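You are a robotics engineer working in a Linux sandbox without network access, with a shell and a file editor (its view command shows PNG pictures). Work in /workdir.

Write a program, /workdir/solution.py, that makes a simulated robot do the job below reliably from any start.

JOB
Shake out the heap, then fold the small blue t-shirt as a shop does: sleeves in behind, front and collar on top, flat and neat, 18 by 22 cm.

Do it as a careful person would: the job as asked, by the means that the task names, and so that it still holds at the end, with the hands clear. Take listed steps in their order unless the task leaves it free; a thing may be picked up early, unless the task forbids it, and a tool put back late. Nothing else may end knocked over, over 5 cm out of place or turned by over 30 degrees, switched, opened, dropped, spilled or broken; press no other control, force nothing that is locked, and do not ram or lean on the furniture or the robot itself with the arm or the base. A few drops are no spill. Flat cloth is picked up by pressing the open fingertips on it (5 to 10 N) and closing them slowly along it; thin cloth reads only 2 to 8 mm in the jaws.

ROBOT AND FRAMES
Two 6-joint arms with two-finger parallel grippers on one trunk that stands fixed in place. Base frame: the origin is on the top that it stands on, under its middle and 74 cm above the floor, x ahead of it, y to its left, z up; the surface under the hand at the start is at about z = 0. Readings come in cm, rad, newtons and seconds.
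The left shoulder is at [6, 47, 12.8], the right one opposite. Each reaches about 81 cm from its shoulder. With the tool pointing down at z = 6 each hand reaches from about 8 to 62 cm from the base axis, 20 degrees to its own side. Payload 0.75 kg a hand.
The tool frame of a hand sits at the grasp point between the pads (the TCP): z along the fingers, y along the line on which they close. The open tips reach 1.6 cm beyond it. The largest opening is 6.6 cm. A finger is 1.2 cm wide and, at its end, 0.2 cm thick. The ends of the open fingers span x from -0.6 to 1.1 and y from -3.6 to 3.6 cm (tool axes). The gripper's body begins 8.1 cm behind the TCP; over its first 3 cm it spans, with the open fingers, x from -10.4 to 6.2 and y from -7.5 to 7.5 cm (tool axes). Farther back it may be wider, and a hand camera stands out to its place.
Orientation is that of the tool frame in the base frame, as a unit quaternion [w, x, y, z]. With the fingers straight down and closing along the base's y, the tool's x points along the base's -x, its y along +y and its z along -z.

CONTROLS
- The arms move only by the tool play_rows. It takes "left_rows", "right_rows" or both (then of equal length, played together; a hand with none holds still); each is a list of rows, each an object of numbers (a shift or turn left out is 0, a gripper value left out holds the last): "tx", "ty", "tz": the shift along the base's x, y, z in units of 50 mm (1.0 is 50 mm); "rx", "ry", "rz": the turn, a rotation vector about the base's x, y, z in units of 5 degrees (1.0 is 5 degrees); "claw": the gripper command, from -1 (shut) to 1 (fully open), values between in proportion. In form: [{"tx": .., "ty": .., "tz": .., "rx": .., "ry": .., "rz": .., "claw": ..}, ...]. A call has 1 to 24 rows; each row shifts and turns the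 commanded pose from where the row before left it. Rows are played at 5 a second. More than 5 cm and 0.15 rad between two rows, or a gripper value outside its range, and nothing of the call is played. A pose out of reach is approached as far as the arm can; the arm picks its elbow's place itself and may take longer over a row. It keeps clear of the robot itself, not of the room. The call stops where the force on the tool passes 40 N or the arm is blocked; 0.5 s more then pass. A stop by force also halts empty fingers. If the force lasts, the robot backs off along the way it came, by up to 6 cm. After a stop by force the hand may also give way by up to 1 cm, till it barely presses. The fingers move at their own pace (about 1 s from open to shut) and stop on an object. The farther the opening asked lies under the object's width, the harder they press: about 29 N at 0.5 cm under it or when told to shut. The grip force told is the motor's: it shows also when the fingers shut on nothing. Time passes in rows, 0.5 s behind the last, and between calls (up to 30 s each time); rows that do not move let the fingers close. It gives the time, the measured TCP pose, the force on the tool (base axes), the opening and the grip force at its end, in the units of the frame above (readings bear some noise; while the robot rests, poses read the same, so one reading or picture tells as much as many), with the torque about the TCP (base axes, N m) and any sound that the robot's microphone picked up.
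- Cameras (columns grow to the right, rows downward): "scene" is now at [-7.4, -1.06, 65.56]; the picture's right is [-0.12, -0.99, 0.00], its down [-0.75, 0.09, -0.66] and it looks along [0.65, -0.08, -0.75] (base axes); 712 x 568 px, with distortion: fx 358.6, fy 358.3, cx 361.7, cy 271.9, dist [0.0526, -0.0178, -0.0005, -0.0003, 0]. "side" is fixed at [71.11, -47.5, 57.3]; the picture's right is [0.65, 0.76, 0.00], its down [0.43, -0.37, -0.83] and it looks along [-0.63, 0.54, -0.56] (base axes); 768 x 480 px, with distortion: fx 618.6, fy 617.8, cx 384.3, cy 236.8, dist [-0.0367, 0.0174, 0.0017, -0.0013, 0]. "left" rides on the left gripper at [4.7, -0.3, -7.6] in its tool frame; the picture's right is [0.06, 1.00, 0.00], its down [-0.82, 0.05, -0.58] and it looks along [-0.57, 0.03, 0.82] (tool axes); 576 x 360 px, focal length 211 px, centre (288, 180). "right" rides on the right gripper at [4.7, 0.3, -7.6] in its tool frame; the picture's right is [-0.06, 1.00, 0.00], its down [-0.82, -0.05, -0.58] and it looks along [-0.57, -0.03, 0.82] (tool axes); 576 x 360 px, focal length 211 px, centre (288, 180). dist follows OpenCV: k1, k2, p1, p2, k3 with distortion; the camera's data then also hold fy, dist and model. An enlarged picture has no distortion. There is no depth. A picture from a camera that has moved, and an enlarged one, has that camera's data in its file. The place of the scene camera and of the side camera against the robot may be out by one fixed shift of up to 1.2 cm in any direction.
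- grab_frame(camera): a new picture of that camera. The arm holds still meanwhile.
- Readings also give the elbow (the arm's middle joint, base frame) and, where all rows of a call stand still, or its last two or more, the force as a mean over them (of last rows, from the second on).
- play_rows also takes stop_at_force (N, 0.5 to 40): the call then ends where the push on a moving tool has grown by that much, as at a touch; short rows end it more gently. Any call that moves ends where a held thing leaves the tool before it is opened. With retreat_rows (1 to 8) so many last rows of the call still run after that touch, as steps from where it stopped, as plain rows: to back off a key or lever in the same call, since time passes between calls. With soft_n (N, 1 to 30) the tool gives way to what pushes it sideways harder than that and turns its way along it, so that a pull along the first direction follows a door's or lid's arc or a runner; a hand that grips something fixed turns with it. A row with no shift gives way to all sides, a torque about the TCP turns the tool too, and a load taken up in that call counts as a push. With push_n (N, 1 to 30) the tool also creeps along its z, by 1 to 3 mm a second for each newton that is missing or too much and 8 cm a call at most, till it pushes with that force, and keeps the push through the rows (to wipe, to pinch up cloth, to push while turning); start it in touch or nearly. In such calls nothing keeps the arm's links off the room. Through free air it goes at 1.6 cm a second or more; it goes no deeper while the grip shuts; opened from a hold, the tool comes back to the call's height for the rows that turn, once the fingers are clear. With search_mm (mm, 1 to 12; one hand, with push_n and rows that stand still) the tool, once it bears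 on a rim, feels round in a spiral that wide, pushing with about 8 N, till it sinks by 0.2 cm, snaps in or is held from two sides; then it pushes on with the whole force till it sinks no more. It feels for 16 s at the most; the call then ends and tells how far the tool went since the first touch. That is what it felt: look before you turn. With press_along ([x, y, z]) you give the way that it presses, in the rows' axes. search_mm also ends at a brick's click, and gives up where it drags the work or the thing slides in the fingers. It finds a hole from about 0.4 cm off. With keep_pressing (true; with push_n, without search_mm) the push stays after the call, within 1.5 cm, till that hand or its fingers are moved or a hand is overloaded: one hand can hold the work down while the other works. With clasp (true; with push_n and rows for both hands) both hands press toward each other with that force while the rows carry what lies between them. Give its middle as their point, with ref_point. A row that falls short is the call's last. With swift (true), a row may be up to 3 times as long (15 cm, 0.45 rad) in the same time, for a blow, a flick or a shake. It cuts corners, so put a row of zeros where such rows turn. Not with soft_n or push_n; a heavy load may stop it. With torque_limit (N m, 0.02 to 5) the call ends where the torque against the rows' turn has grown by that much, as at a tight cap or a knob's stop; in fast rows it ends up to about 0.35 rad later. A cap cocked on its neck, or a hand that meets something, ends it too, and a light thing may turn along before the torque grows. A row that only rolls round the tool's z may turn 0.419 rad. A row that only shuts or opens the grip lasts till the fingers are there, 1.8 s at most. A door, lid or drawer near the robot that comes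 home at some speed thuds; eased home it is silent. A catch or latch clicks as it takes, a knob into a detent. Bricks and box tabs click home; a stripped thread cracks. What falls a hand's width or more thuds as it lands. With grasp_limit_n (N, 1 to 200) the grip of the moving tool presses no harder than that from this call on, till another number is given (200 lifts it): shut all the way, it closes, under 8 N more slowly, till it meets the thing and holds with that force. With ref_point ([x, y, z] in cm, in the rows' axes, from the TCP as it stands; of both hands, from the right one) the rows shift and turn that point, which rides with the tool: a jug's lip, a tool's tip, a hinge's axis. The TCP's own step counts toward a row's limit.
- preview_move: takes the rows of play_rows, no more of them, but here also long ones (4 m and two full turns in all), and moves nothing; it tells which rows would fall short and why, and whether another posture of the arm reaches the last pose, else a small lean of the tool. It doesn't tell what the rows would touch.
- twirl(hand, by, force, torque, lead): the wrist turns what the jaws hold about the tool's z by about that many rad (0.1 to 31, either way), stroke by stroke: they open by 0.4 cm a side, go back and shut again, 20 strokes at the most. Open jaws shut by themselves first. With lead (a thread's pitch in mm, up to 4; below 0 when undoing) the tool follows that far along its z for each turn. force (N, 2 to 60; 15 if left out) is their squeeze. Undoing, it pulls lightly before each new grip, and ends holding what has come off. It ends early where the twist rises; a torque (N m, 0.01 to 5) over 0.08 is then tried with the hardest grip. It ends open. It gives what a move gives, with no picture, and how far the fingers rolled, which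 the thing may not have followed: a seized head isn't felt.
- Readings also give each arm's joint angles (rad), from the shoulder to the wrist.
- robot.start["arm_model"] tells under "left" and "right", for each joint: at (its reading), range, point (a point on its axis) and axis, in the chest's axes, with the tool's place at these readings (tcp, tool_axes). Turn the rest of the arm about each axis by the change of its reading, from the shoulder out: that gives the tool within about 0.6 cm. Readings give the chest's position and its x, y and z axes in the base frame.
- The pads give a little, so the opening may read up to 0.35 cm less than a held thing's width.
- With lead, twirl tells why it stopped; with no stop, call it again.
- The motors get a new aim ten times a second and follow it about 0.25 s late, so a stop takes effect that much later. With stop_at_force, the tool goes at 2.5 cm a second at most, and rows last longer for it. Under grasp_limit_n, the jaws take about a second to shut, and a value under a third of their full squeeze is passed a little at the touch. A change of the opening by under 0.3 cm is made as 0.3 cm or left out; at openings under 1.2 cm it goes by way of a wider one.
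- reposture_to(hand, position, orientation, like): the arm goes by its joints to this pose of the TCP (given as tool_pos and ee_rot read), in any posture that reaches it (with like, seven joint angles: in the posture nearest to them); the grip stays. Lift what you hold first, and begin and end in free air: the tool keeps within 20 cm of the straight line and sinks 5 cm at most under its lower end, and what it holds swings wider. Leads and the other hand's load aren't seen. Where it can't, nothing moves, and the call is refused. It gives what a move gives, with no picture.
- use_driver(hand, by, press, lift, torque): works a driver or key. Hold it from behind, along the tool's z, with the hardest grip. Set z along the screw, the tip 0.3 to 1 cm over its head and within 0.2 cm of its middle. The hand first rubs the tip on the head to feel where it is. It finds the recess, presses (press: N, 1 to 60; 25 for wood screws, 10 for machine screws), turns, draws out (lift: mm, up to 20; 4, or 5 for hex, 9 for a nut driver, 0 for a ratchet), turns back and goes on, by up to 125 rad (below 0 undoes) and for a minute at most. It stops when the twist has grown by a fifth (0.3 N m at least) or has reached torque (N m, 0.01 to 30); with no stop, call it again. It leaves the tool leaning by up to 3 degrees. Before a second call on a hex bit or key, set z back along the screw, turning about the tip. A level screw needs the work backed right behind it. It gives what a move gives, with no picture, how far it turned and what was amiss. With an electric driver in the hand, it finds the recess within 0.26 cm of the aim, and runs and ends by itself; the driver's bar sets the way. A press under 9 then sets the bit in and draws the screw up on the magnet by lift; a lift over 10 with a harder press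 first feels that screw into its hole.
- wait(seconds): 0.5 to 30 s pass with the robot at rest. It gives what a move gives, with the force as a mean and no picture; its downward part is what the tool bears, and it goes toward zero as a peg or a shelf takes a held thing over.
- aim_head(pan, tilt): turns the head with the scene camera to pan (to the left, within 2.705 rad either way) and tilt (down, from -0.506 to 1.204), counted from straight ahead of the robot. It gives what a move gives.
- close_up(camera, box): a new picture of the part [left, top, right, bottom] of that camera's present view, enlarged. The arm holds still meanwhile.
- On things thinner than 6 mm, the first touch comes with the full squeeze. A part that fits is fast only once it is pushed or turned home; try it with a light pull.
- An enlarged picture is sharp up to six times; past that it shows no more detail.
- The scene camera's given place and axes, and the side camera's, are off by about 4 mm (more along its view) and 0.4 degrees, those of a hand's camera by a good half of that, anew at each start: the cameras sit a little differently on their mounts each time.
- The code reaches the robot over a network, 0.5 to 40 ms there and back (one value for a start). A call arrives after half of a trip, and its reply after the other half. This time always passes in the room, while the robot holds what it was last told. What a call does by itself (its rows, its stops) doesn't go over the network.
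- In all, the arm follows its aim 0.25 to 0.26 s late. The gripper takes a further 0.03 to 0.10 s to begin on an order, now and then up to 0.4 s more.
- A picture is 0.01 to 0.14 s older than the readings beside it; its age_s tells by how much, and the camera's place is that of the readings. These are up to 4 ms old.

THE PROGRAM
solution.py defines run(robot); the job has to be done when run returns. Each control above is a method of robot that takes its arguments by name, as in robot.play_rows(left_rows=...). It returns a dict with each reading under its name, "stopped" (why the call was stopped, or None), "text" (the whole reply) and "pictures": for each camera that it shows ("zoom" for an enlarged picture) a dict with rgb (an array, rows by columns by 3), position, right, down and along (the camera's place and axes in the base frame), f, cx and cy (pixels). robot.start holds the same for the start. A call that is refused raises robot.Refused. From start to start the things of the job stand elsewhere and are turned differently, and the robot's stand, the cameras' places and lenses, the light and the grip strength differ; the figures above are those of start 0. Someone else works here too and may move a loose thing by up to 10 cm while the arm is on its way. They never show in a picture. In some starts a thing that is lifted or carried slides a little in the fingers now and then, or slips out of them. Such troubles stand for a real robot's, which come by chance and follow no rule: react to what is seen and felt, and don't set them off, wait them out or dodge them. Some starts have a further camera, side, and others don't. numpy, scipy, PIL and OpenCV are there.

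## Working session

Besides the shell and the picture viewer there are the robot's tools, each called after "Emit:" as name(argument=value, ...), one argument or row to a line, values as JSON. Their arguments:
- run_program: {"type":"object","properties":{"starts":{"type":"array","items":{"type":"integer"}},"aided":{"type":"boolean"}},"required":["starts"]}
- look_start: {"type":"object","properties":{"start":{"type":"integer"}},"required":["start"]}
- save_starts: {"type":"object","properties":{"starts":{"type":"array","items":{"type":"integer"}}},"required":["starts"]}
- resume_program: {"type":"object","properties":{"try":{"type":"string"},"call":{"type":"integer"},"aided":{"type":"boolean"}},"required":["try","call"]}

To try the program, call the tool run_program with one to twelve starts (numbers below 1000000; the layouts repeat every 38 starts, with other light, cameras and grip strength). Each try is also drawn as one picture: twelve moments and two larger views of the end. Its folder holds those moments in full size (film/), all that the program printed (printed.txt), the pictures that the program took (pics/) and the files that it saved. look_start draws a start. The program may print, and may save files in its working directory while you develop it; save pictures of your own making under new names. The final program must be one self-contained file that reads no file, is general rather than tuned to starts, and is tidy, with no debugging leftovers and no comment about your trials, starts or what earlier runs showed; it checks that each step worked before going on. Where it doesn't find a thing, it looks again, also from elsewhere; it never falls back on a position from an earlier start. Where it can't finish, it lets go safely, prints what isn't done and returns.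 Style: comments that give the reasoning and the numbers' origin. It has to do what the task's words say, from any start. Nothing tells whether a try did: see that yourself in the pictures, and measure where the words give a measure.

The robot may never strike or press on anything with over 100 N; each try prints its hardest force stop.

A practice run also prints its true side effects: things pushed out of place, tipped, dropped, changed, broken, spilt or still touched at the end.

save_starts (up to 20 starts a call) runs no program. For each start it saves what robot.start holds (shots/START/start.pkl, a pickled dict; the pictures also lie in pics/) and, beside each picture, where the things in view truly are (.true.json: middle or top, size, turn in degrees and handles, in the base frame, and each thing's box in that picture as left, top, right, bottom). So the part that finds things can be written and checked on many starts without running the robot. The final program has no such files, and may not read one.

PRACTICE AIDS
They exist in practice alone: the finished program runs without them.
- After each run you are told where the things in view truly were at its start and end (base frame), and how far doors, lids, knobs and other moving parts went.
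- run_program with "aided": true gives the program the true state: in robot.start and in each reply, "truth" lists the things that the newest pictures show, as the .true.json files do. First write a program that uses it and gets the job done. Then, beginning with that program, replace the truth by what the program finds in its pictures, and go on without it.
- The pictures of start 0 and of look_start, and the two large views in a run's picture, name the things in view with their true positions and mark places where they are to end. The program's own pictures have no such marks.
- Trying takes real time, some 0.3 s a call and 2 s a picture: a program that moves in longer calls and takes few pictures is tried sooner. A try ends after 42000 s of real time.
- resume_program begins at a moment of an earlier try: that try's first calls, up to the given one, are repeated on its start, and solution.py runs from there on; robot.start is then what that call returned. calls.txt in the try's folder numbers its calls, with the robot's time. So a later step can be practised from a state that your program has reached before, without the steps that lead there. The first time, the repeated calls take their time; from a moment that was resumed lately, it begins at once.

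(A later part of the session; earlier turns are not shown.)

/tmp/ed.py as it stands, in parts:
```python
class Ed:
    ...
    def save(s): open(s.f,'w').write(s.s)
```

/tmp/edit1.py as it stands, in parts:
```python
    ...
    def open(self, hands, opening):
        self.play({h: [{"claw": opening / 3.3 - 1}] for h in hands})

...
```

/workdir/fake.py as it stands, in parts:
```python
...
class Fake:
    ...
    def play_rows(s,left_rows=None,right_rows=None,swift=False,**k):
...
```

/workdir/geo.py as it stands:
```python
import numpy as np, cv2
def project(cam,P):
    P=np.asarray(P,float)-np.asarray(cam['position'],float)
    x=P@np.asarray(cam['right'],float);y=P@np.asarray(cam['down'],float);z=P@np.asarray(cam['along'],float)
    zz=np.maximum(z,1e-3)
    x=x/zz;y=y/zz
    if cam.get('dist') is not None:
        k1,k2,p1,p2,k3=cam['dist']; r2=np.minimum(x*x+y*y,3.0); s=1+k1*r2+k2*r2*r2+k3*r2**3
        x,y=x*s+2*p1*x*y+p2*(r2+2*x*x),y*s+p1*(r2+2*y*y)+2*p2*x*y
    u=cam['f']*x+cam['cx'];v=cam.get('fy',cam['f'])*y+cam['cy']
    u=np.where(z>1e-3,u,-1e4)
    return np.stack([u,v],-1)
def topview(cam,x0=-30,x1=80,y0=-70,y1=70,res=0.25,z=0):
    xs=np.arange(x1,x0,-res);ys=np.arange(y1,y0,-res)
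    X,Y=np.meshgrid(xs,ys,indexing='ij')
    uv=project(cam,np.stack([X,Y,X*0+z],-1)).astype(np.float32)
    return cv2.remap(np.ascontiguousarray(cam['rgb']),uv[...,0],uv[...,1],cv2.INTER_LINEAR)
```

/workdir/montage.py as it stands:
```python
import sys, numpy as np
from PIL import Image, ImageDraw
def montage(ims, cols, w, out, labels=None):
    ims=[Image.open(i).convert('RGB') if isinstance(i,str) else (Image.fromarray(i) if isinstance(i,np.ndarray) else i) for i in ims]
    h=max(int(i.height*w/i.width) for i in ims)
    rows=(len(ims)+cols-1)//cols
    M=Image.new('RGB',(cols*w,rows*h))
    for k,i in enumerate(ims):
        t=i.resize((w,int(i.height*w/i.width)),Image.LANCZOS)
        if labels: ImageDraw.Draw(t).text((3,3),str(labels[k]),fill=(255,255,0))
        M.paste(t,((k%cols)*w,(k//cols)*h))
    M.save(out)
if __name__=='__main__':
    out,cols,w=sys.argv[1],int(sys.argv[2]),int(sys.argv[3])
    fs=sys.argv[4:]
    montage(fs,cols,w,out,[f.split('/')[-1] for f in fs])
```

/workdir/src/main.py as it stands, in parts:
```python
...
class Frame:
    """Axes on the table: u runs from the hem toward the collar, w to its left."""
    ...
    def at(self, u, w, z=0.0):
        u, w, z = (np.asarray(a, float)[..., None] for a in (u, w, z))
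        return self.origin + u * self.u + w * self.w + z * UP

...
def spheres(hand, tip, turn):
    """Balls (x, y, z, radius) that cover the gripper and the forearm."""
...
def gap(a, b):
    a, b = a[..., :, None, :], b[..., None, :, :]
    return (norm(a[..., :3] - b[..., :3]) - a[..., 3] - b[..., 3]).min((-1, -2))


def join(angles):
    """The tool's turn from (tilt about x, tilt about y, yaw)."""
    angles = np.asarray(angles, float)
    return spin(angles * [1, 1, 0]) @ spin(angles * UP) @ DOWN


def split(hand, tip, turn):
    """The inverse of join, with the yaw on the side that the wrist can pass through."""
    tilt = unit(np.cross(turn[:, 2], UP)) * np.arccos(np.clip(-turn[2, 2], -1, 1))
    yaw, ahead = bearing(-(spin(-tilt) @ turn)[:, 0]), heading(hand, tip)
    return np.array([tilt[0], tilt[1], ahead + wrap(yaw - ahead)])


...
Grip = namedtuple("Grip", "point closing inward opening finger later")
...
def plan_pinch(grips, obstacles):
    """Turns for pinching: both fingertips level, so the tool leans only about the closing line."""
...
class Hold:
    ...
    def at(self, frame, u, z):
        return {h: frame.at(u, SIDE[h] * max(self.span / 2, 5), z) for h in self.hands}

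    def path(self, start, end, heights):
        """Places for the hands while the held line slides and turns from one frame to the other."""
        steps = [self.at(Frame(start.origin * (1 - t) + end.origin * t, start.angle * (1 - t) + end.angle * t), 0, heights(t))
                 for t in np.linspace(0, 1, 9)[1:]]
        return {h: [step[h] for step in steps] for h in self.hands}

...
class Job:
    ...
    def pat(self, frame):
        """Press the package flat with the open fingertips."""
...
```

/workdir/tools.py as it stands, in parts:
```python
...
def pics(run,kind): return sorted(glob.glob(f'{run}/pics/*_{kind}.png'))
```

View /workdir/v/loop.png

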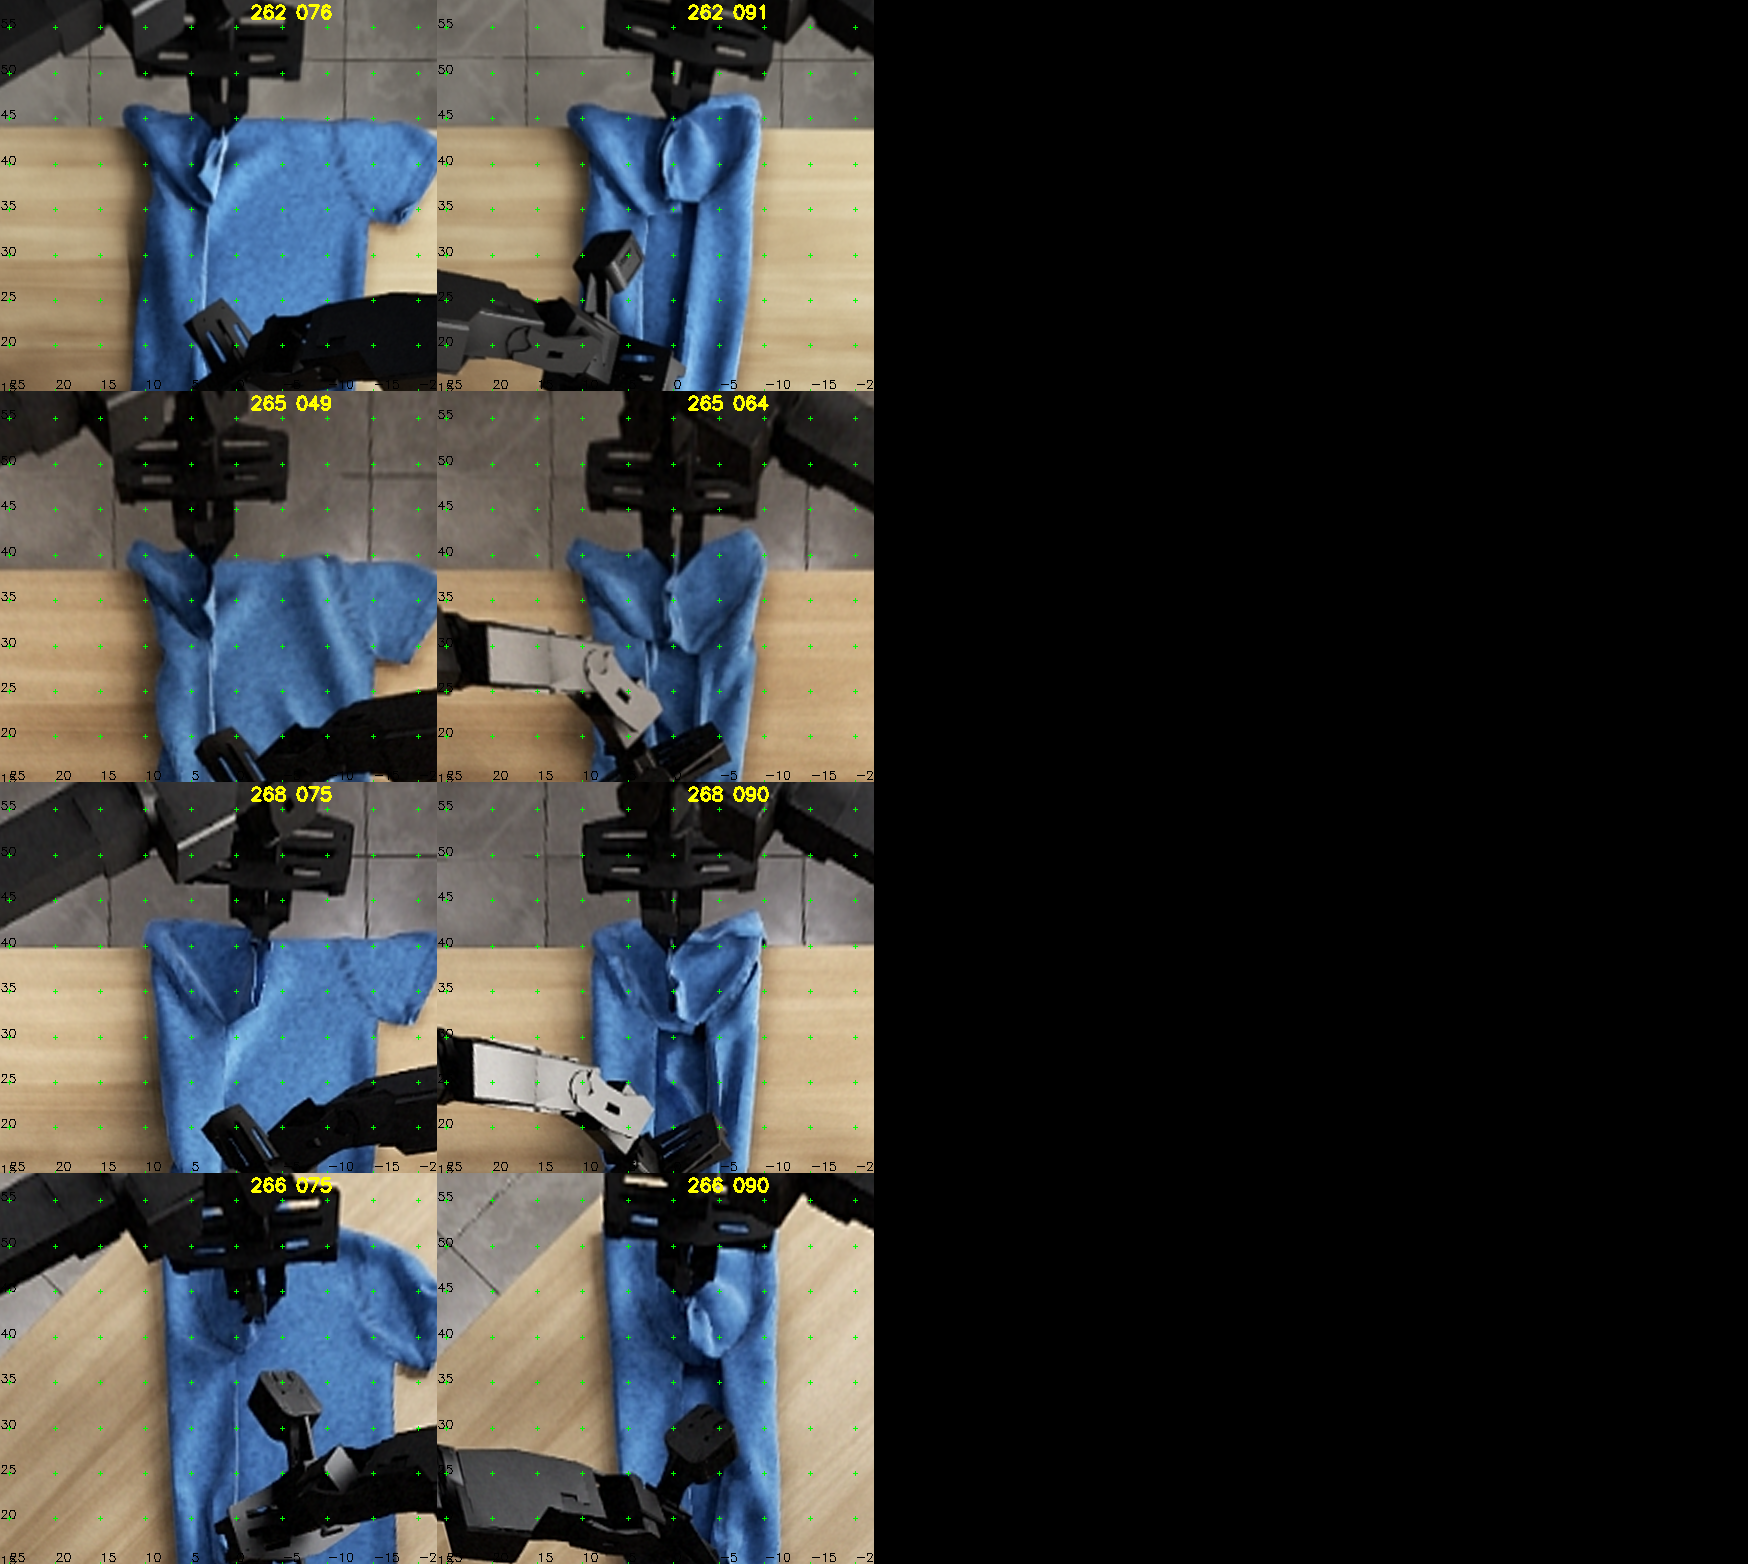

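```bash
cd /workdir; python3 - <<'EOF'
import glob,re,collections
n=0;tot=0
for run in sorted(glob.glob('runs/01[1-3]_start*')):
    L=open(run+'/log.txt').read().split('\n'); seq={'L':[], 'R':[]}; kind=''
    for i,l in enumerate(L):
        if l.startswith('== '): kind=l[3:]
        if l.startswith('regrasp'): kind='regr'
        m=re.match(r'  \[(\d+)\] t=([\d.]+) rows=(\d+)',l)
        if m:
            for h,w,g in re.findall(r'([LR]) \[[^\]]*\] F\[[^\]]*\] w([\d.]+) g([\d.]+)',l):
                w,g=float(w),float(g)
                if w<1.5: seq[h].append((w,g,float(m.group(2))-t,kind))
                elif seq[h]:
                    tot+=1
                    if min(s[1] for s in seq[h])<12: n+=1; print(run[5:],h,seq[h][0][3],'dt %.1f'%seq[h][0][2],' '.join(f'{a}/{b}' for a,b,_,_ in seq[h][:9]))
                    seq[h]=[]
            t=float(m.group(2))
print(n,tot)
EOF
grep -h '     |' runs/0*/log.txt | sed 's/[0-9.]\+/N/g' | sort | uniq -c | sort -rn | cut -c1-220 | head
```

```text
011_start154 L tips dt 6.4 0.51/5.5 0.23/26.7 0.23/26.8
011_start154 L regr dt 6.4 0.52/6.1 0.48/5.1 0.47/4.5
011_start154 R tips dt 6.4 0.57/2.6 0.36/25.9 0.36/25.6 0.36/25.8 0.36/25.7 0.36/26.1 0.36/25.2 0.36/26.4 0.36/25.9
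011_start154 L fold dt 6.4 0.27/6.3 0.23/5.0
011_start156 L tips dt 6.5 0.49/7.4 0.26/33.1 0.26/33.2 0.26/33.1
011_start156 R tips dt 6.5 0.43/5.5 0.38/4.2 0.38/4.1 0.38/4.4
011_start156 L hem dt 6.4 0.38/7.8 0.29/5.0 0.29/4.8
011_start156 R fold dt 6.4 0.35/12.5 0.29/10.4
011_start159 R regr dt 6.3 0.43/12.2 0.43/12.1 0.43/11.3
011_start159 L tips dt 6.4 0.33/8.0 0.3/8.1 0.3/7.5 0.3/7.7 0.3/7.4 0.3/7.3 0.3/7.7
011_start159 R regr dt 6.4 0.43/9.7 0.4/8.3 0.4/8.0 0.36/8.2 0.36/7.9
011_start159 L regr dt 6.3 0.3/7.0 0.26/6.0 0.26/6.1 0.26/5.6 0.26/5.8 0.26/5.7
011_start161 L tips dt 6.3 0.38/7.2 0.26/3.5 0.26/2.5
011_start161 L regr dt 6.4 0.38/8.0 0.38/7.2 0.38/7.8
011_start161 R tips dt 6.3 0.38/9.0 0.35/7.9 0.35/7.1 0.35/7.4 0.35/7.8 0.35/7.3 0.35/6.7
011_start164 L tips dt 6.4 0.32/5.5 0.26/3.3 0.26/3.5
011_start164 R regr dt 6.3 0.33/8.3 0.32/8.0 0.32/8.2 0.32/7.6 0.32/7.7
011_start164 L regr dt 6.3 0.39/7.4 0.38/5.8 0.38/6.1 0.36/5.4 0.34/5.6 0.34/4.9 0.34/5.8 0.34/5.7 0.34/5.2
011_start164 R regr dt 6.3 0.49/4.3 0.46/3.0 0.46/3.2
011_start164 L tips dt 6.4 0.38/11.5
011_start168 L regr dt 6.3 0.53/3.4 0.34/32.6 0.34/32.8
011_start168 R tips dt 6.3 0.4/12.7 0.38/11.7 0.38/11.4 0.36/10.4 0.36/11.0 0.36/10.5 0.36/10.7
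011_start171 L tips dt 6.4 0.47/9.0 0.36/5.1 0.36/5.9
011_start171 L regr dt 6.4 0.29/8.7 0.29/8.1 0.29/8.1 0.29/7.9
011_start171 L regr dt 6.3 0.4/8.8 0.36/8.3 0.36/7.9 0.36/7.7
011_start171 L tips dt 6.4 0.4/4.9 0.36/4.0 0.36/3.8 0.32/3.8
011_start175 L regr dt 6.4 0.47/3.8 0.42/2.3 0.43/2.2
011_start176 L tips dt 6.4 0.3/11.2 0.26/10.8 0.26/11.4 0.26/11.3 0.26/11.6
011_start180 L regr dt 6.3 0.39/8.6 0.39/8.0 0.39/8.1 0.39/7.2 0.39/8.0
011_start180 R tips dt 6.3 0.31/5.9 0.26/5.0 0.26/5.1 0.26/4.4 0.26/4.9 0.26/4.7 0.26/4.4 0.26/5.0 0.29/5.2
011_start180 L regr dt 6.4 0.44/6.7 0.42/6.3 0.39/5.6 0.39/6.0 0.39/5.8
011_start180 L regr dt 6.3 0.6/4.3 0.34/32.1 0.34/31.9 0.31/31.9
011_start180 R regr dt 6.4 0.52/4.5 0.34/32.1 0.34/32.2 0.31/31.6 0.31/32.0 0.31/31.7 0.31/32.8 0.31/31.6 0.31/32.1
011_start180 R regr dt 6.3 0.52/4.8
011_start186 L regr dt 6.3 0.74/13.2 0.67/11.1 0.63/10.3
011_start186 L fold dt 6.3 0.27/8.6 0.25/8.0
011_start186 R fold dt 6.4 0.67/11.4 0.63/10.4
011_start188 R regr dt 6.4 0.42/6.3 0.42/5.8 0.42/5.7 0.42/4.8
011_start188 L tips dt 6.4 0.39/8.7 0.39/9.3 0.39/8.7 0.39/9.3 0.39/8.9 0.39/8.8 0.39/9.3 0.39/9.4 0.39/9.2
011_start188 R regr dt 6.4 0.42/6.5 0.42/6.1 0.42/5.5 0.42/6.1 0.42/6.8
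011_start188 L fold dt 6.5 0.3/6.3 0.3/6.8 0.3/7.1
011_start188 R fold dt 6.4 0.42/7.4 0.39/6.5
012_start192 L regr dt 6.3 0.81/5.5 0.73/2.9 0.73/3.3
012_start192 L regr dt 6.3 0.39/7.0 0.39/7.2 0.39/6.6 0.39/6.5
012_start192 L fold dt 6.9 0.45/8.7 0.39/6.6 0.39/7.1 0.39/7.1
012_start192 L fold dt 6.4 0.28/3.7 0.28/4.0
012_start192 R fold dt 6.4 0.28/4.5 0.25/4.2
012_start193 R tips dt 6.3 0.65/3.0 0.27/31.1 0.27/31.2 0.27/31.1 0.25/30.9
012_start193 R regr dt 6.3 0.54/4.0 0.34/31.4 0.32/31.2
012_start193 L regr dt 6.3 0.5/6.3 0.49/4.9 0.49/5.1
012_start198 R tips dt 4.3 0.62/11.3 0.48/32.4
012_start198 R regr dt 6.3 0.36/10.2 0.36/10.1 0.36/10.2 0.36/10.0 0.36/9.8
012_start198 L regr dt 6.3 0.42/8.6 0.39/8.0 0.39/7.9
012_start198 R regr dt 6.3 0.42/10.4 0.42/10.1 0.42/9.3 0.42/10.2 0.42/9.5 0.42/9.8 0.42/9.6
012_start199 L regr dt 6.3 0.45/4.1 0.42/2.7 0.42/2.9
012_start199 R tips dt 6.3 0.48/2.5 0.28/21.1 0.28/21.2 0.28/20.7 0.28/20.8 0.28/21.2 0.28/21.4
012_start199 R hem dt 6.3 0.42/3.1 0.25/21.2 0.25/21.3 0.25/20.8
012_start203 L tips dt 6.3 0.42/5.5 0.36/5.5 0.36/5.3
012_start203 L regr dt 6.3 0.48/2.5 0.48/1.9 0.48/2.1 0.36/20.6
012_start203 R hem dt 6.3 0.42/4.5 0.36/3.3 0.36/3.4
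012_start207 L tips dt 6.3 0.5/8.2 0.43/6.2 0.43/6.6 0.43/6.2 0.4/6.6
012_start207 L regr dt 6.3 0.58/3.1 0.36/28.0 0.36/28.1 0.36/27.8 0.36/28.1 0.36/27.8 0.36/27.8
012_start207 R regr dt 6.3 0.47/5.2 0.43/4.8 0.43/3.9 0.43/4.4 0.43/4.6
012_start207 L regr dt 6.3 0.58/3.7
012_start212 L tips dt 1.7 1.01/0.2 0.35/11.1 0.35/10.5 0.35/10.6 0.35/11.1
012_start212 L regr dt 6.3 0.59/5.7 0.3/33.0 0.29/32.9
012_start212 L regr dt 6.3 0.45/4.3 0.3/33.0 0.3/33.3 0.3/33.3 0.3/32.6
012_start212 L regr dt 6.3 0.36/12.3 0.34/11.5 0.34/10.9 0.34/11.6
012_start212 R tips dt 6.3 0.45/3.6 0.43/3.6 0.43/3.6 0.43/4.0 0.31/33.3 0.3/33.5 0.3/33.0 0.3/33.0 0.29/33.1
012_start212 R regr dt 6.3 0.35/9.7
012_start217 L tips dt 6.4 0.37/4.1 0.3/3.0 0.3/2.1
012_start217 L regr dt 6.3 0.63/3.1 0.33/19.9 0.33/19.7
012_start217 R tips dt 6.4 0.52/2.8 0.52/2.6 0.37/20.2 0.33/20.1 0.33/20.1 0.33/19.8 0.33/19.9
012_start219 L regr dt 6.4 0.38/8.0 0.38/7.7 0.38/7.2 0.35/6.8
012_start219 R tips dt 6.4 0.43/8.0 0.41/7.5 0.41/7.5 0.41/7.4 0.41/7.8 0.41/7.8 0.41/7.6 0.41/8.2
012_start219 R fold dt 6.3 0.35/7.3 0.32/6.6 0.32/6.5
012_start219 L fold dt 6.3 0.38/10.0 0.35/10.0
012_start219 R fold dt 6.3 0.41/10.6 0.41/9.2
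012_start224 L regr dt 6.3 0.34/10.7 0.34/9.7 0.34/10.1 0.34/9.7
012_start224 L hem dt 6.3 0.4/11.1 0.4/10.4 0.4/9.4
012_start224 R hem dt 6.3 0.34/9.7 0.34/9.6 0.31/9.6
012_start224 L fold dt 6.3 0.34/3.6 0.22/30.7 0.22/31.1
012_start224 R fold dt 6.3 0.25/5.9 0.25/5.6
012_start227 R tips dt 6.3 0.29/5.6 0.23/3.8 0.23/4.5 0.23/3.7 0.23/3.8
012_start227 L tips dt 6.3 0.38/8.7 0.38/9.2 0.38/9.1 0.38/9.0 0.38/8.8 0.38/8.7 0.38/8.7 0.38/8.5 0.38/8.3
012_start227 L regr dt 6.3 0.46/3.7 0.32/33.1 0.29/33.2
012_start227 R regr dt 6.3 0.49/4.4
012_start250 R regr dt 6.3 0.48/5.7 0.43/4.2 0.43/4.1 0.45/5.0
012_start250 L tips dt 6.3 0.34/9.6 0.33/8.8 0.33/8.8 0.33/8.8 0.33/9.4 0.33/8.7 0.33/9.1 0.33/9.0 0.33/8.9
013_start255 L tips dt 6.4 0.49/6.6 0.43/4.0 0.43/4.6
013_start255 L regr dt 6.3 0.4/7.8 0.36/6.6 0.36/6.9
013_start255 L regr dt 6.3 0.46/3.0 0.3/24.0 0.3/23.9
013_start255 R tips dt 6.4 0.36/10.4 0.36/10.0 0.36/9.2 0.33/9.0 0.36/9.4 0.36/8.5 0.33/9.0
013_start262 R fold dt 6.3 0.22/10.5 0.22/10.7 0.22/10.6
013_start262 L fold dt 6.3 0.33/8.9 0.33/8.4
013_start262 R fold dt 6.3 0.24/8.0 0.24/7.9
013_start262 R tips dt 6.3 0.57/5.1 0.51/3.7 0.51/3.1
013_start262 R regr dt 6.3 0.46/4.7 0.22/27.0 0.22/26.7 0.22/27.4 0.22/27.0 0.22/27.0 0.22/27.2
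013_start262 L regr dt 6.3 0.44/6.7 0.4/5.8 0.4/6.3 0.4/6.3 0.4/6.4 0.4/5.6 0.4/5.4 0.4/6.1
013_start262 R regr dt 6.4 0.55/3.2 0.33/27.2 0.33/27.0 0.33/26.8
013_start265 R fold dt 6.3 0.23/9.1 0.23/8.4 0.23/8.9
013_start265 R fold dt 6.3 0.31/11.4 0.31/12.1
013_start265 L tips dt 6.3 0.57/5.6 0.49/3.1 0.49/3.3 0.47/3.0 0.47/3.0
013_start265 R regr dt 6.3 0.34/8.0 0.29/6.7 0.29/6.5 0.29/6.9 0.29/6.4 0.29/6.8 0.29/6.8
013_start265 L regr dt 6.3 0.47/4.5 0.42/3.3 0.42/3.6 0.42/3.3 0.42/3.9 0.42/3.2 0.42/3.3 0.42/3.4 0.42/3.2
013_start265 R regr dt 6.3 0.44/5.2 0.44/4.9 0.44/4.4 0.44/4.6 0.44/3.9
013_start266 L regr dt 6.3 0.53/6.2 0.47/4.9 0.47/3.8 0.46/4.2
013_start267 L tips dt 6.3 0.45/5.2 0.38/3.6 0.38/2.7
013_start267 L regr dt 6.3 0.38/10.4 0.38/10.1 0.38/9.6
013_start267 R tips dt 6.3 0.48/9.8 0.42/8.2 0.38/7.0 0.38/6.9 0.38/6.9 0.38/6.6 0.38/6.7
013_start268 L regr dt 6.4 0.41/11.5 0.41/11.5 0.41/11.5
013_start268 L fold dt 6.3 0.34/10.5 0.34/10.3 0.31/10.4
013_start268 R fold dt 6.3 0.36/6.6 0.34/6.4
013_start268 L fold dt 6.3 0.43/6.8 0.36/5.2
013_start268 R fold dt 6.3 0.67/3.5 0.31/31.5
013_start271 L regr dt 6.3 0.36/4.2 0.22/32.1 0.22/31.9 0.22/32.1
013_start271 R tips dt 6.4 0.4/9.6 0.4/8.8 0.4/8.9 0.4/9.7 0.4/9.6 0.4/8.8 0.4/8.8 0.4/8.6 0.4/8.8
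013_start271 R tips dt 6.3 0.36/10.8 0.32/9.8 0.34/10.1
013_start271 L tips dt 6.3 0.42/6.7 0.4/5.8 0.4/5.2 0.4/5.2 0.4/5.2
013_start271 R regr dt 6.3 0.44/6.0 0.42/5.1 0.42/5.7 0.42/5.2 0.42/5.7 0.42/5.5 0.42/5.4
013_start271 L fold dt 6.3 0.44/3.7 0.22/32.6 0.22/31.5
013_start273 R regr dt 6.3 0.54/3.8 0.32/28.0 0.32/28.4
013_start275 L regr dt 6.3 0.55/3.0 0.35/32.9 0.35/33.0
013_start275 R regr dt 6.4 0.4/8.3 0.38/7.1 0.35/7.3
013_start275 R regr dt 6.3 0.47/4.9 0.42/4.0 0.42/3.7 0.42/4.2 0.4/3.1
013_start275 R fold dt 6.4 0.2/6.2 0.2/5.6 0.2/4.9
013_start279 L regr dt 6.3 0.24/4.2 0.21/3.6 0.21/3.5 0.21/3.3 0.21/3.0
013_start279 R tips dt 6.3 0.28/2.9 0.17/28.0 0.17/27.7 0.17/28.1 0.17/28.2 0.17/27.8 0.17/28.5 0.17/27.3 0.17/28.1
013_start283 L tips dt 6.3 0.49/7.6 0.43/5.2 0.43/5.3 0.43/5.8 0.43/5.1
013_start283 L tips dt 6.3 0.38/5.9 0.38/5.4 0.38/6.1
013_start283 R regr dt 6.3 0.46/6.4 0.43/5.7 0.43/6.3 0.46/6.9
013_start283 L fold dt 6.3 0.35/3.2 0.23/25.7 0.23/26.4 0.23/26.4
013_start283 L fold dt 6.4 0.23/10.6 0.2/10.8
013_start288 R hem dt 6.3 0.3/5.8 0.26/4.7 0.26/4.4 0.11/0.1
134 547
    266      | stops so far: N, the hardest at N N
     41      | right hand out of reach, approached as far as the arm can: row N (row N: joint N at its end (N is at the shoulder); short by N cm and N rad)
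     22      | left hand out of reach, approached as far as the arm can: row N (row N: joint N at its end (N is at the shoulder); short by N cm and N rad)
     13      | left hand out of reach, approached as far as the arm can: row N (row N: the arm is stretched; short by N cm and N rad)
      9      | right hand out of reach, approached as far as the arm can: row N (row N: the arm would meet the robot's body; short by N cm and N rad)
      6      | left hand out of reach, approached as far as the arm can: row N (row N: the arm would meet the robot's body; short by N cm and N rad)
      5      | the right forearm leant on something, up to N N
      5      | stopped in row N (left hand): the force on the tool passed its limit at N N (the readings are from after the stop); the commanded pose is now the measured one
      4      | the left forearm leant on something, up to N N
      3      | stopped in row N (left hand): the held thing left the tool; the commanded pose is now the measured one
```

```bash
cd /workdir; sed -n 1,22p runs/013_start255/calls.txt | cut -c1-200; grep -n -m12 'rows=' runs/013_start255/log.txt | cut -c1-150
cat > solution.py <<'EOF'
def run(robot):
    def show(tag, r): print(tag, r["t"], [(r[h + "_gripper_width"], r[h + "_gripper_force"], r[h + "_tool_pos"][2]) for h in ("left", "right")], r["stopped"])
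    both = lambda rows, **k: robot.play_rows(left_rows=rows, right_rows=rows, **k)
    show("start", robot.start)
    show("shut", both([{"tz": 0}] * 4 + [{"claw": -1}], push_n=6, press_along=[0, 0, -1]))
    show("lift limit 20", both([{"tz": 0.3, "claw": -1}] * 4, grasp_limit_n=20))
    show("lift", both([{"tz": 0.6, "claw": -1}] * 4))
    show("limit 200", both([{"tz": 0.3, "claw": -1}] * 4, grasp_limit_n=200))
    show("nudge", both([{"claw": -0.97}, {"claw": -1}]))
EOF
```

```text
1 1.9 s play_rows
2 3.1 s aim_head
3 3.1 s grab_frame
4 3.3 s grab_frame
5 3.4 s close_up
6 5.7 s play_rows
7 5.8 s grab_frame
8 5.9 s grab_frame
9 6.0 s grab_frame
10 8.9 s play_rows
11 15.3 s play_rows
12 18.9 s play_rows
13 20.4 s wait
14 20.5 s grab_frame
15 23.8 s play_rows
16 23.8 s grab_frame
17 23.9 s close_up
18 25.1 s play_rows
19 28.1 s play_rows
20 28.2 s grab_frame
21 28.2 s grab_frame
22 29.4 s play_rows
3:  [1] t=1.9 rows=6 stop=None L [27.0, 34.9, 19.1] F[3.4, -2.0, 1.6] w6.6 g0.0 R [27.0, -34.9, 19.2] F[0.5, 1.0, 1.1] w6.6 g0.0
14:  [6] t=5.7 rows=8 stop=None L [16.2, -2.7, 8.4] F[1.0, -1.6, 2.7] w5.02 g0.0 R [15.3, -23.5, 8.4] F[1.1, 0.2, 1.8] w5.02 g0.0
22:  [10] t=8.9 rows=11 stop=None L [15.9, -2.3, 0.4] F[-1.2, 2.1, 0.9] w5.02 g0.0 R [14.9, -22.1, 0.7] F[-0.2, -2.4, 9.3] w4.98 g0.0
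23:  [11] t=15.3 rows=5 stop=None L [16.0, -2.6, -0.1] F[1.3, 0.7, 8.2] w0.49 g6.6 R [14.9, -22.0, 0.6] F[0.4, -0.8, 6.3] w0.36 g10.4
25:  [12] t=18.9 rows=14 stop=None L [39.1, 12.5, 45.7] F[-2.2, 3.8, -4.6] w0.43 g4.0 R [39.1, -6.6, 46.3] F[-2.0, -5.4, -5.2] w0.36 g10.0
29:  [15] t=23.8 rows=13 stop=None L [12.9, 12.9, 5.9] F[0.2, -1.9, 1.2] w0.43 g4.6 R [13.2, -7.2, 4.9] F[-0.1, -0.8, 1.0] w0.36 g9.2
33:  [18] t=25.1 rows=1 stop=None L [12.7, 12.9, 5.6] F[0.1, -0.2, 1.7] w3.04 g0.0
37:  [19] t=28.1 rows=12 stop=None L [50.1, 5.6, 3.1] F[-6.0, 6.6, -0.4] w4.42 g0.1
42:  [22] t=29.4 rows=3 stop=None L [50.6, 5.8, 1.1] F[1.1, -1.8, 1.7] w4.42 g0.1
43:  [23] t=35.7 rows=5 stop=None L [50.9, 5.9, 0.3] F[2.2, -2.1, 7.1] w0.4 g7.8
45:  [24] t=38.4 rows=10 stop=None L [39.5, 22.4, 45.7] F[-0.6, 0.9, -4.2] w0.36 g6.6 R [38.7, -16.4, 47.0] F[-1.9, -2.9, -6.2] w0.33 g9.0
49:  [27] t=43.4 rows=14 stop=None L [13.2, 23.5, 3.2] F[-0.6, -1.3, 1.7] w0.36 g6.9 R [13.6, -17.4, 2.7] F[0.3, 0.6, 2.6] w0.36 g9.4
```

Emit:
resume_program(
  try="013_start255",
  call=10,
  aided=true,
)

```text
start 255: the program ran to its end; ended at 20 s after 5 calls; force stops 0; side effects: child tee is still touched; picture: runs/014_start255/film.png
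truly, at the start (base frame, cm): small blue t-shirt middle [18.4, -12.8, 2.8], its own corners (two of the hem, then the upper outer ends) [[19.9, -19.2, 0.2], [26.1, -12.4, 0.2], [27.0, -8.4, 0.1], [13.3, -20.7, 0.1]], the middle of its top edge [15.3, -3.1, 0.2], 21% lying open
truly, at the end (base frame, cm): small blue t-shirt middle [19.3, -12.4, 12.5], its own corners (two of the hem, then the upper outer ends) [[17.9, -23.4, 0.2], [23.4, -13.6, 0.1], [20.1, 0.3, 5.9], [15.2, -21.6, 17.6]], the middle of its top edge [16.1, -3.5, 23.4], 19% lying open
start 8.9 [(5.02, 0.0, 1.99), (4.98, 0.0, 2.26)] None
shut 15.2 [(0.49, 6.4, 1.51), (0.33, 23.8, 2.19)] None
lift limit 20 16.6 [(0.36, 23.3, 4.72), (0.3, 24.0, 6.95)] None
lift 17.9 [(0.36, 23.0, 17.13), (0.3, 24.6, 18.87)] None
limit 200 19.3 [(0.36, 23.4, 24.8), (0.3, 24.4, 24.9)] None
nudge 20.2 [(0.36, 23.4, 24.83), (0.3, 24.0, 24.98)] None
```

```bash
cd /workdir; cat > solution.py <<'EOF'
def run(robot):
    def show(tag, r): print(tag, r["t"], [(r[h + "_gripper_width"], r[h + "_gripper_force"], r[h + "_tool_pos"][2]) for h in ("left", "right")], r["stopped"])
    both = lambda rows, **k: robot.play_rows(left_rows=rows, right_rows=rows, **k)
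    show("start", robot.start)
    for limit in (20, 18, 60):
        show(f"shut {limit}", both([{"tz": 0}] * 4 + [{"claw": -1}], push_n=6, press_along=[0, 0, -1], grasp_limit_n=limit))
        show("lift", both([{"tz": 0.3, "claw": -1}] * 4))
        show("open", both([{"claw": 0.5}]))
        show("down", both([{"tz": -0.25}] * 4))
EOF
```

```text
(no output)
```

Emit:
resume_program(
  try="013_start255",
  call=10,
  aided=true,
)

```text
start 255: the program ran to its end; ended at 31 s after 12 calls; force stops 0; side effects: child tee is still touched; picture: runs/015_start255/film.png
truly, at the start (base frame, cm): small blue t-shirt middle [18.4, -12.8, 2.8], its own corners (two of the hem, then the upper outer ends) [[19.9, -19.2, 0.2], [26.1, -12.4, 0.2], [27.0, -8.4, 0.1], [13.3, -20.7, 0.1]], the middle of its top edge [15.3, -3.1, 0.2], 21% lying open
truly, at the end (base frame, cm): small blue t-shirt middle [18.5, -13.8, 2.4], its own corners (two of the hem, then the upper outer ends) [[18.5, -19.7, 0.2], [26.6, -13.0, 0.2], [26.9, -8.3, 0.1], [14.0, -24.0, 1.1]], the middle of its top edge [14.9, -2.2, 0.3], 22% lying open
start 8.9 [(5.02, 0.0, 1.99), (4.98, 0.0, 2.26)] None
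shut 20 11.8 [(0.36, 24.3, 1.52), (0.33, 19.6, 2.16)] None
lift 13.2 [(0.36, 24.1, 4.5), (0.33, 18.6, 6.89)] None
open 14.5 [(4.95, 0.0, 4.84), (4.88, 0.0, 7.05)] None
down 15.9 [(4.95, 0.0, 2.19), (4.88, 0.0, 3.01)] None
shut 18 19.4 [(0.43, 22.6, 1.54), (0.46, 22.3, 2.04)] None
lift 20.7 [(0.43, 21.7, 4.3), (0.46, 21.3, 6.81)] None
open 22.5 [(4.92, 0.0, 4.67), (4.98, 0.0, 6.94)] None
down 23.8 [(4.92, 0.1, 2.08), (4.98, 0.1, 2.96)] None
shut 60 26.8 [(0.4, 23.8, 1.54), (0.49, 24.0, 2.02)] None
lift 28.1 [(0.4, 23.7, 4.4), (0.46, 24.0, 6.77)] None
open 29.4 [(4.92, 0.1, 4.63), (4.95, 0.2, 6.91)] None
down 30.8 [(4.92, 0.0, 1.96), (4.95, 0.1, 2.96)] None
```

```bash
cd /workdir; for s in 267 275; do grep -B7 -A4 'stop=stopped' runs/013_start$s/log.txt | grep -v 'pic scene' | cut -c1-330; done; python3 - <<'EOF'
import sys,numpy as np
sys.path.insert(0,'src'); import main as M
from tools import *
for spots in [((4.5, 5.5), (4.5, -5.5)), ((13, 5.5), (13, -5.5)), ((17, 5), (5, -0.5)), ((11, 0.5), (18, -6))]:
    fr=M.Frame((22,-4),0)
    g={h:M.Grip(fr.at(11-b,w),0.0,fr.u,5.0,np.zeros(3),0.0) for h,(b,w) in zip(M.HANDS,spots)}
    c,t=M.plan_pinch(g,M.FIXTURES)
    print(spots,round(c,2),{h:np.degrees(M.split(h,g[h].point,t[h])).round().tolist() for h in t},round(float(M.gap(*[M.spheres(h,g[h].point,t[h]) for h in M.HANDS])),1))
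f=pics('runs/013_start267','scene')[-5:-1]; g=pics('runs/013_start275','scene')[-5:-1]
from PIL import Image
Image.fromarray(np.vstack([np.hstack([np.array(Image.open(p).convert('RGB'))[60:480,130:600] for p in x]) for x in (f,g)])).save('v/pat.png')
EOF
```

```text
  [103] t=137.4 rows=5 stop=None L [16.0, -0.1, 4.0] F[0.5, -1.0, 3.1] w4.96 g0.1 R [27.5, -6.3, 3.5] F[0.6, 1.3, 1.1] w4.96 g0.1
  [104] t=139.2 rows=6 stop=None L [16.1, -0.1, 2.0] F[-0.3, -1.6, 1.9] w4.96 g0.1 R [27.4, -6.3, 1.5] F[1.6, 1.1, 2.0] w4.96 g0.0
  to [16.06, -0.1, 9.98] [27.37, -6.31, 9.55]
  [105] t=140.3 rows=3 stop=None L [15.9, 0.4, 7.7] F[0.0, 0.4, -1.7] w4.96 g0.1 R [27.1, -6.7, 7.4] F[-0.8, -0.7, -1.9] w4.96 g0.1
PATTED
  to [21.42, -4.74, 1.8] [13.59, -10.2, 1.8]
  [107] t=142.2 rows=6 stop=stopped in row 5 (left hand): the force on the tool passed its limit at 48 N (the readings are from after the stop) (hand on the other arm); the commanded pose is now the measured one L [22.0, -2.3, 8.6] F[2.9, -4.5, -0.4] w4.96 g0.0 R [15.5, -11.7, 8.7] F[-0.7, 4.5, -0.2] w4.96 g0.1
     | stops so far: 1, the hardest at 48 N
     | stopped in row 5 (left hand): the force on the tool passed its limit at 48 N (the readings are from after the stop) (hand on the other arm); the commanded pose is now the measured one
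  [108] t=143.9 rows=6 stop=None L [22.0, -2.0, 7.9] F[1.8, -1.0, 1.2] w4.96 g0.1 R [15.7, -11.8, 7.9] F[0.1, 0.7, 0.7] w4.96 g0.1
     | stops so far: 1, the hardest at 48 N
  [134] t=191.3 rows=5 stop=None L [12.3, 9.6, 3.5] F[0.0, -0.8, 1.2] w5.03 g0.0 R [24.7, 5.7, 4.0] F[0.5, 1.2, 1.5] w5.0 g0.1
  [135] t=193.0 rows=6 stop=None L [12.3, 9.5, 1.4] F[-0.1, -0.3, 1.3] w5.03 g0.0 R [24.7, 5.6, 2.0] F[1.6, 1.0, 1.0] w5.0 g0.0
  to [12.32, 9.53, 9.41] [24.71, 5.65, 9.98]
  [136] t=194.2 rows=3 stop=None L [12.1, 10.0, 7.7] F[-0.4, 0.4, -1.7] w5.03 g0.1 R [24.5, 5.4, 7.2] F[-0.2, 0.1, -2.4] w5.0 g0.1
PATTED
  to [18.49, 5.97, 1.8] [11.92, -0.97, 1.8]
  [138] t=196.0 rows=6 stop=stopped in row 5 (left hand): the force on the tool passed its limit at 49 N (the readings are from after the stop) (hand on the other arm); the commanded pose is now the measured one L [17.6, 8.8, 8.9] F[2.2, 3.2, 2.0] w5.03 g0.0 R [15.1, -2.7, 9.4] F[-0.2, -3.4, -0.4] w5.0 g0.0
     | stops so far: 1, the hardest at 49 N
     | stopped in row 5 (left hand): the force on the tool passed its limit at 49 N (the readings are from after the stop) (hand on the other arm); the commanded pose is now the measured one
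  [139] t=197.8 rows=6 stop=None L [17.4, 8.8, 7.7] F[0.6, -0.1, 1.7] w5.03 g0.1 R [15.1, -2.3, 8.2] F[0.8, 1.0, 1.5] w5.0 g0.0
     | stops so far: 1, the hardest at 49 N
((4.5, 5.5), (4.5, -5.5)) 0.76 {'left': [-28.0, 0.0, -90.0], 'right': [28.0, -0.0, 90.0]} 2.2
((13, 5.5), (13, -5.5)) 0.74 {'left': [-28.0, 0.0, -90.0], 'right': [28.0, -0.0, 90.0]} 2.2
((17, 5), (5, -0.5)) 0.21 {'left': [-12.0, 0.0, -90.0], 'right': [16.0, -0.0, 90.0]} 1.9
((11, 0.5), (18, -6)) 0.76 {'left': [-35.0, 9.0, -105.0], 'right': [8.0, 2.0, 105.0]} 1.9
```

View /workdir/v/pat.png

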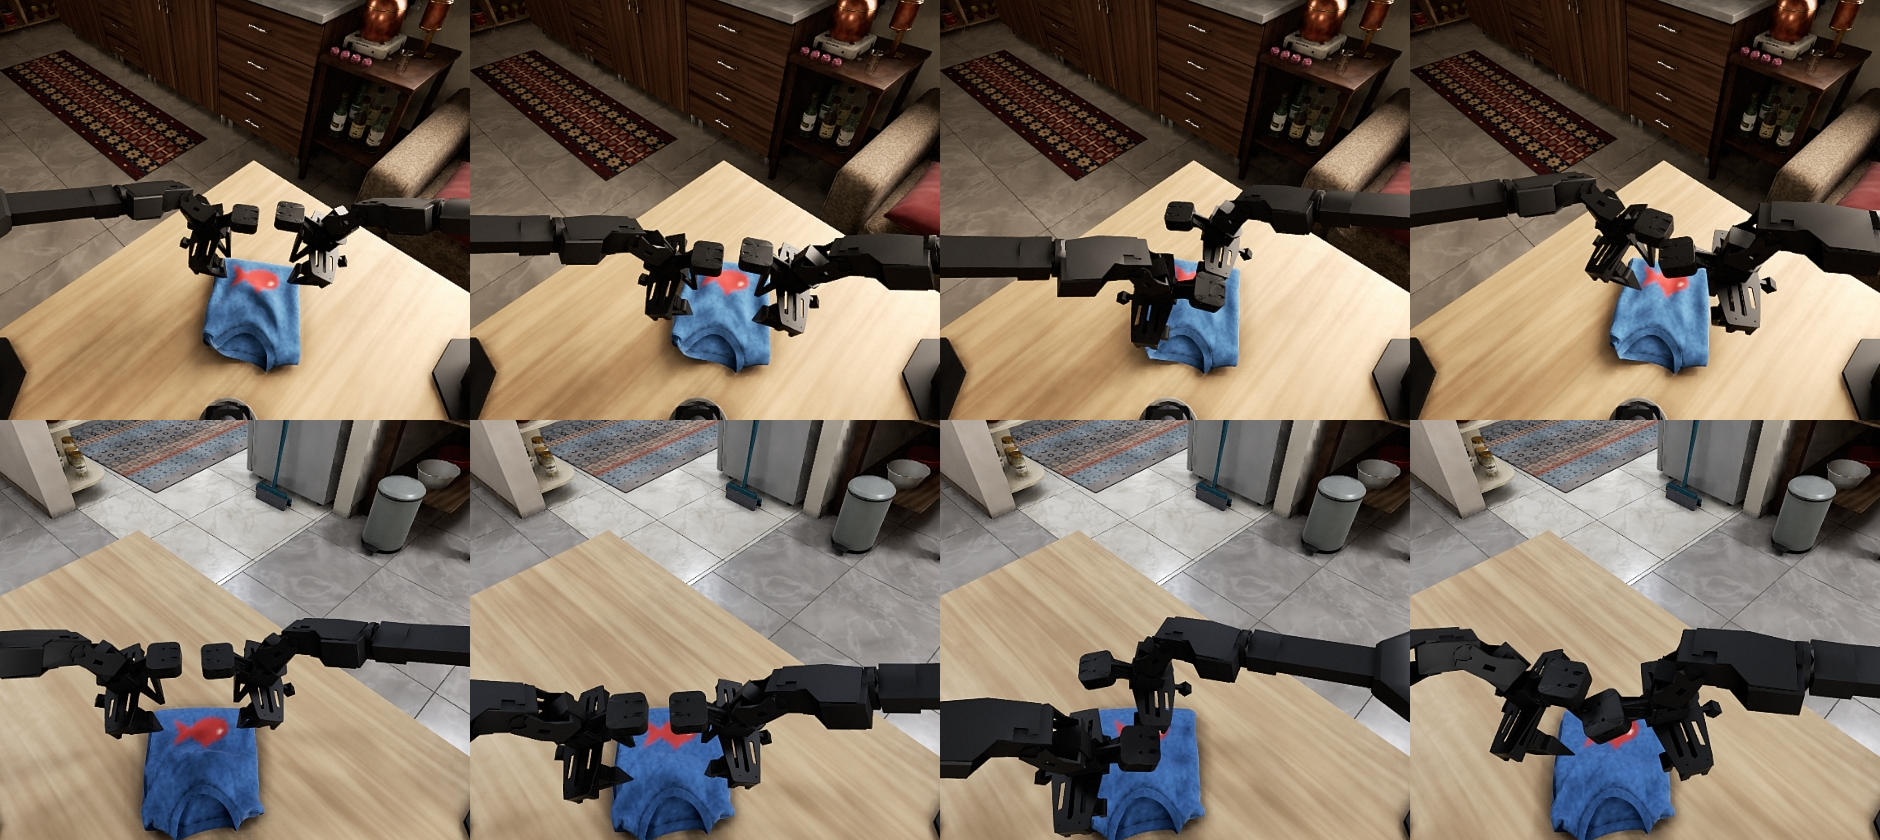

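```bash
cd /workdir; grep -n 'hang span\|^TURN\|^== \|^spread\|^regrasp\|^pinch\|MISHAP' runs/013_start265/log.txt | cut -c1-130 | tail -32; python3 hang.py 013 265 262 283 275 2>&1 | tail -1
```

```text
68:pinch {'right': [8.0, 15.9], 'left': [38.5, 20.1]} cost 0.65
93:pinch {'left': [6.6, -13.4], 'right': [37.7, -22.2]} cost 0.43
118:pinch {'left': [24.6, 7.8], 'right': [23.8, -6.2]} cost 0.48
138:pinch {'left': [30.4, 11.3], 'right': [31.0, -8.6]} cost 0.14
199:spread? [6.05, 2.58, 0.0] -1.77 width 20.71 length 22.61 low 0.73 high 0.29 sleeves [12.74, 11.06]
200:== tips
201:pinch {'left': [9.9, 13.3], 'right': [26.5, -5.7]} cost 0.12
217:hang span 23.87 sag -0.4 length 22.4 aside -9.6 fish 13.84
223:regrasp [(61.5, 'right', [33.0, -8.0]), (52.5, 'right', [25.0, -16.0]), (50.1, 'left', [33.0, -8.0]), (35.5, 'left', [25.0, -1
225:pinch {'right': [32.5, -8.5]} cost 0.1
238:hang span 33.33 sag 0.8 length 39.8 aside 15.4 fish 51.52
244:regrasp [(51.6, 'left', [27.0, 16.0]), (45.8, 'right', [22.0, -15.0]), (41.9, 'left', [24.0, 9.0]), (39.5, 'right', [27.0, 16.
246:pinch {'left': [27.1, 15.7]} cost 0.11
259:hang span 40.46 sag 4.8 length 40.2 aside -12.54 fish 0.0
263:hang span 40.9 sag 4.4 length 39.2 aside -8.8 fish 0.0
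267:hang span 42.76 sag 3.8 length 37.4 aside -7.42 fish 0.0
273:regrasp [(40.9, 'right', [19.0, -11.0]), (32.4, 'left', [15.0, 6.0]), (28.2, 'left', [19.0, -11.0]), (25.7, 'right', [15.0, 6.
275:pinch {'right': [18.5, -11.1]} cost 0.09
288:hang span 37.31 sag 4.4 length 39.6 aside 8.7 fish 37.2
292:hang span 37.49 sag 4.2 length 38.6 aside 7.4 fish 37.28
296:hang span 39.19 sag 3.6 length 38.2 aside 9.49 fish 37.84
302:== hem
304:pinch {'right': [32.0, -13.0], 'left': [31.2, 15.6]} cost 0.04
319:hang span 29.01 sag -1.6 length 45.0 aside -17.9 fish 0.0
320:TURN
330:== hem
331:pinch {'right': [11.2, -5.0], 'left': [33.0, -4.4]} cost 0.28
346:hang span 21.81 sag 3.2 length 43.8 aside -16.6 fish 19.08
350:hang span 22.06 sag 3.2 length 42.8 aside -18.4 fish 0.0
356:regrasp [(62.3, 'left', [39.0, 7.0]), (60.0, 'right', [39.0, 0.0]), (59.2, 'right', [39.0, 7.0]), (59.7, 'left', [39.0, 0.0]),
358:pinch {'left': [39.3, 6.9]} cost 0.08
374:spread? [2.2, -3.43, 0.0] 11.62 width 30.71 length 40.23 low 0.97 high 1.0 sleeves [18.08, 20.68]
```

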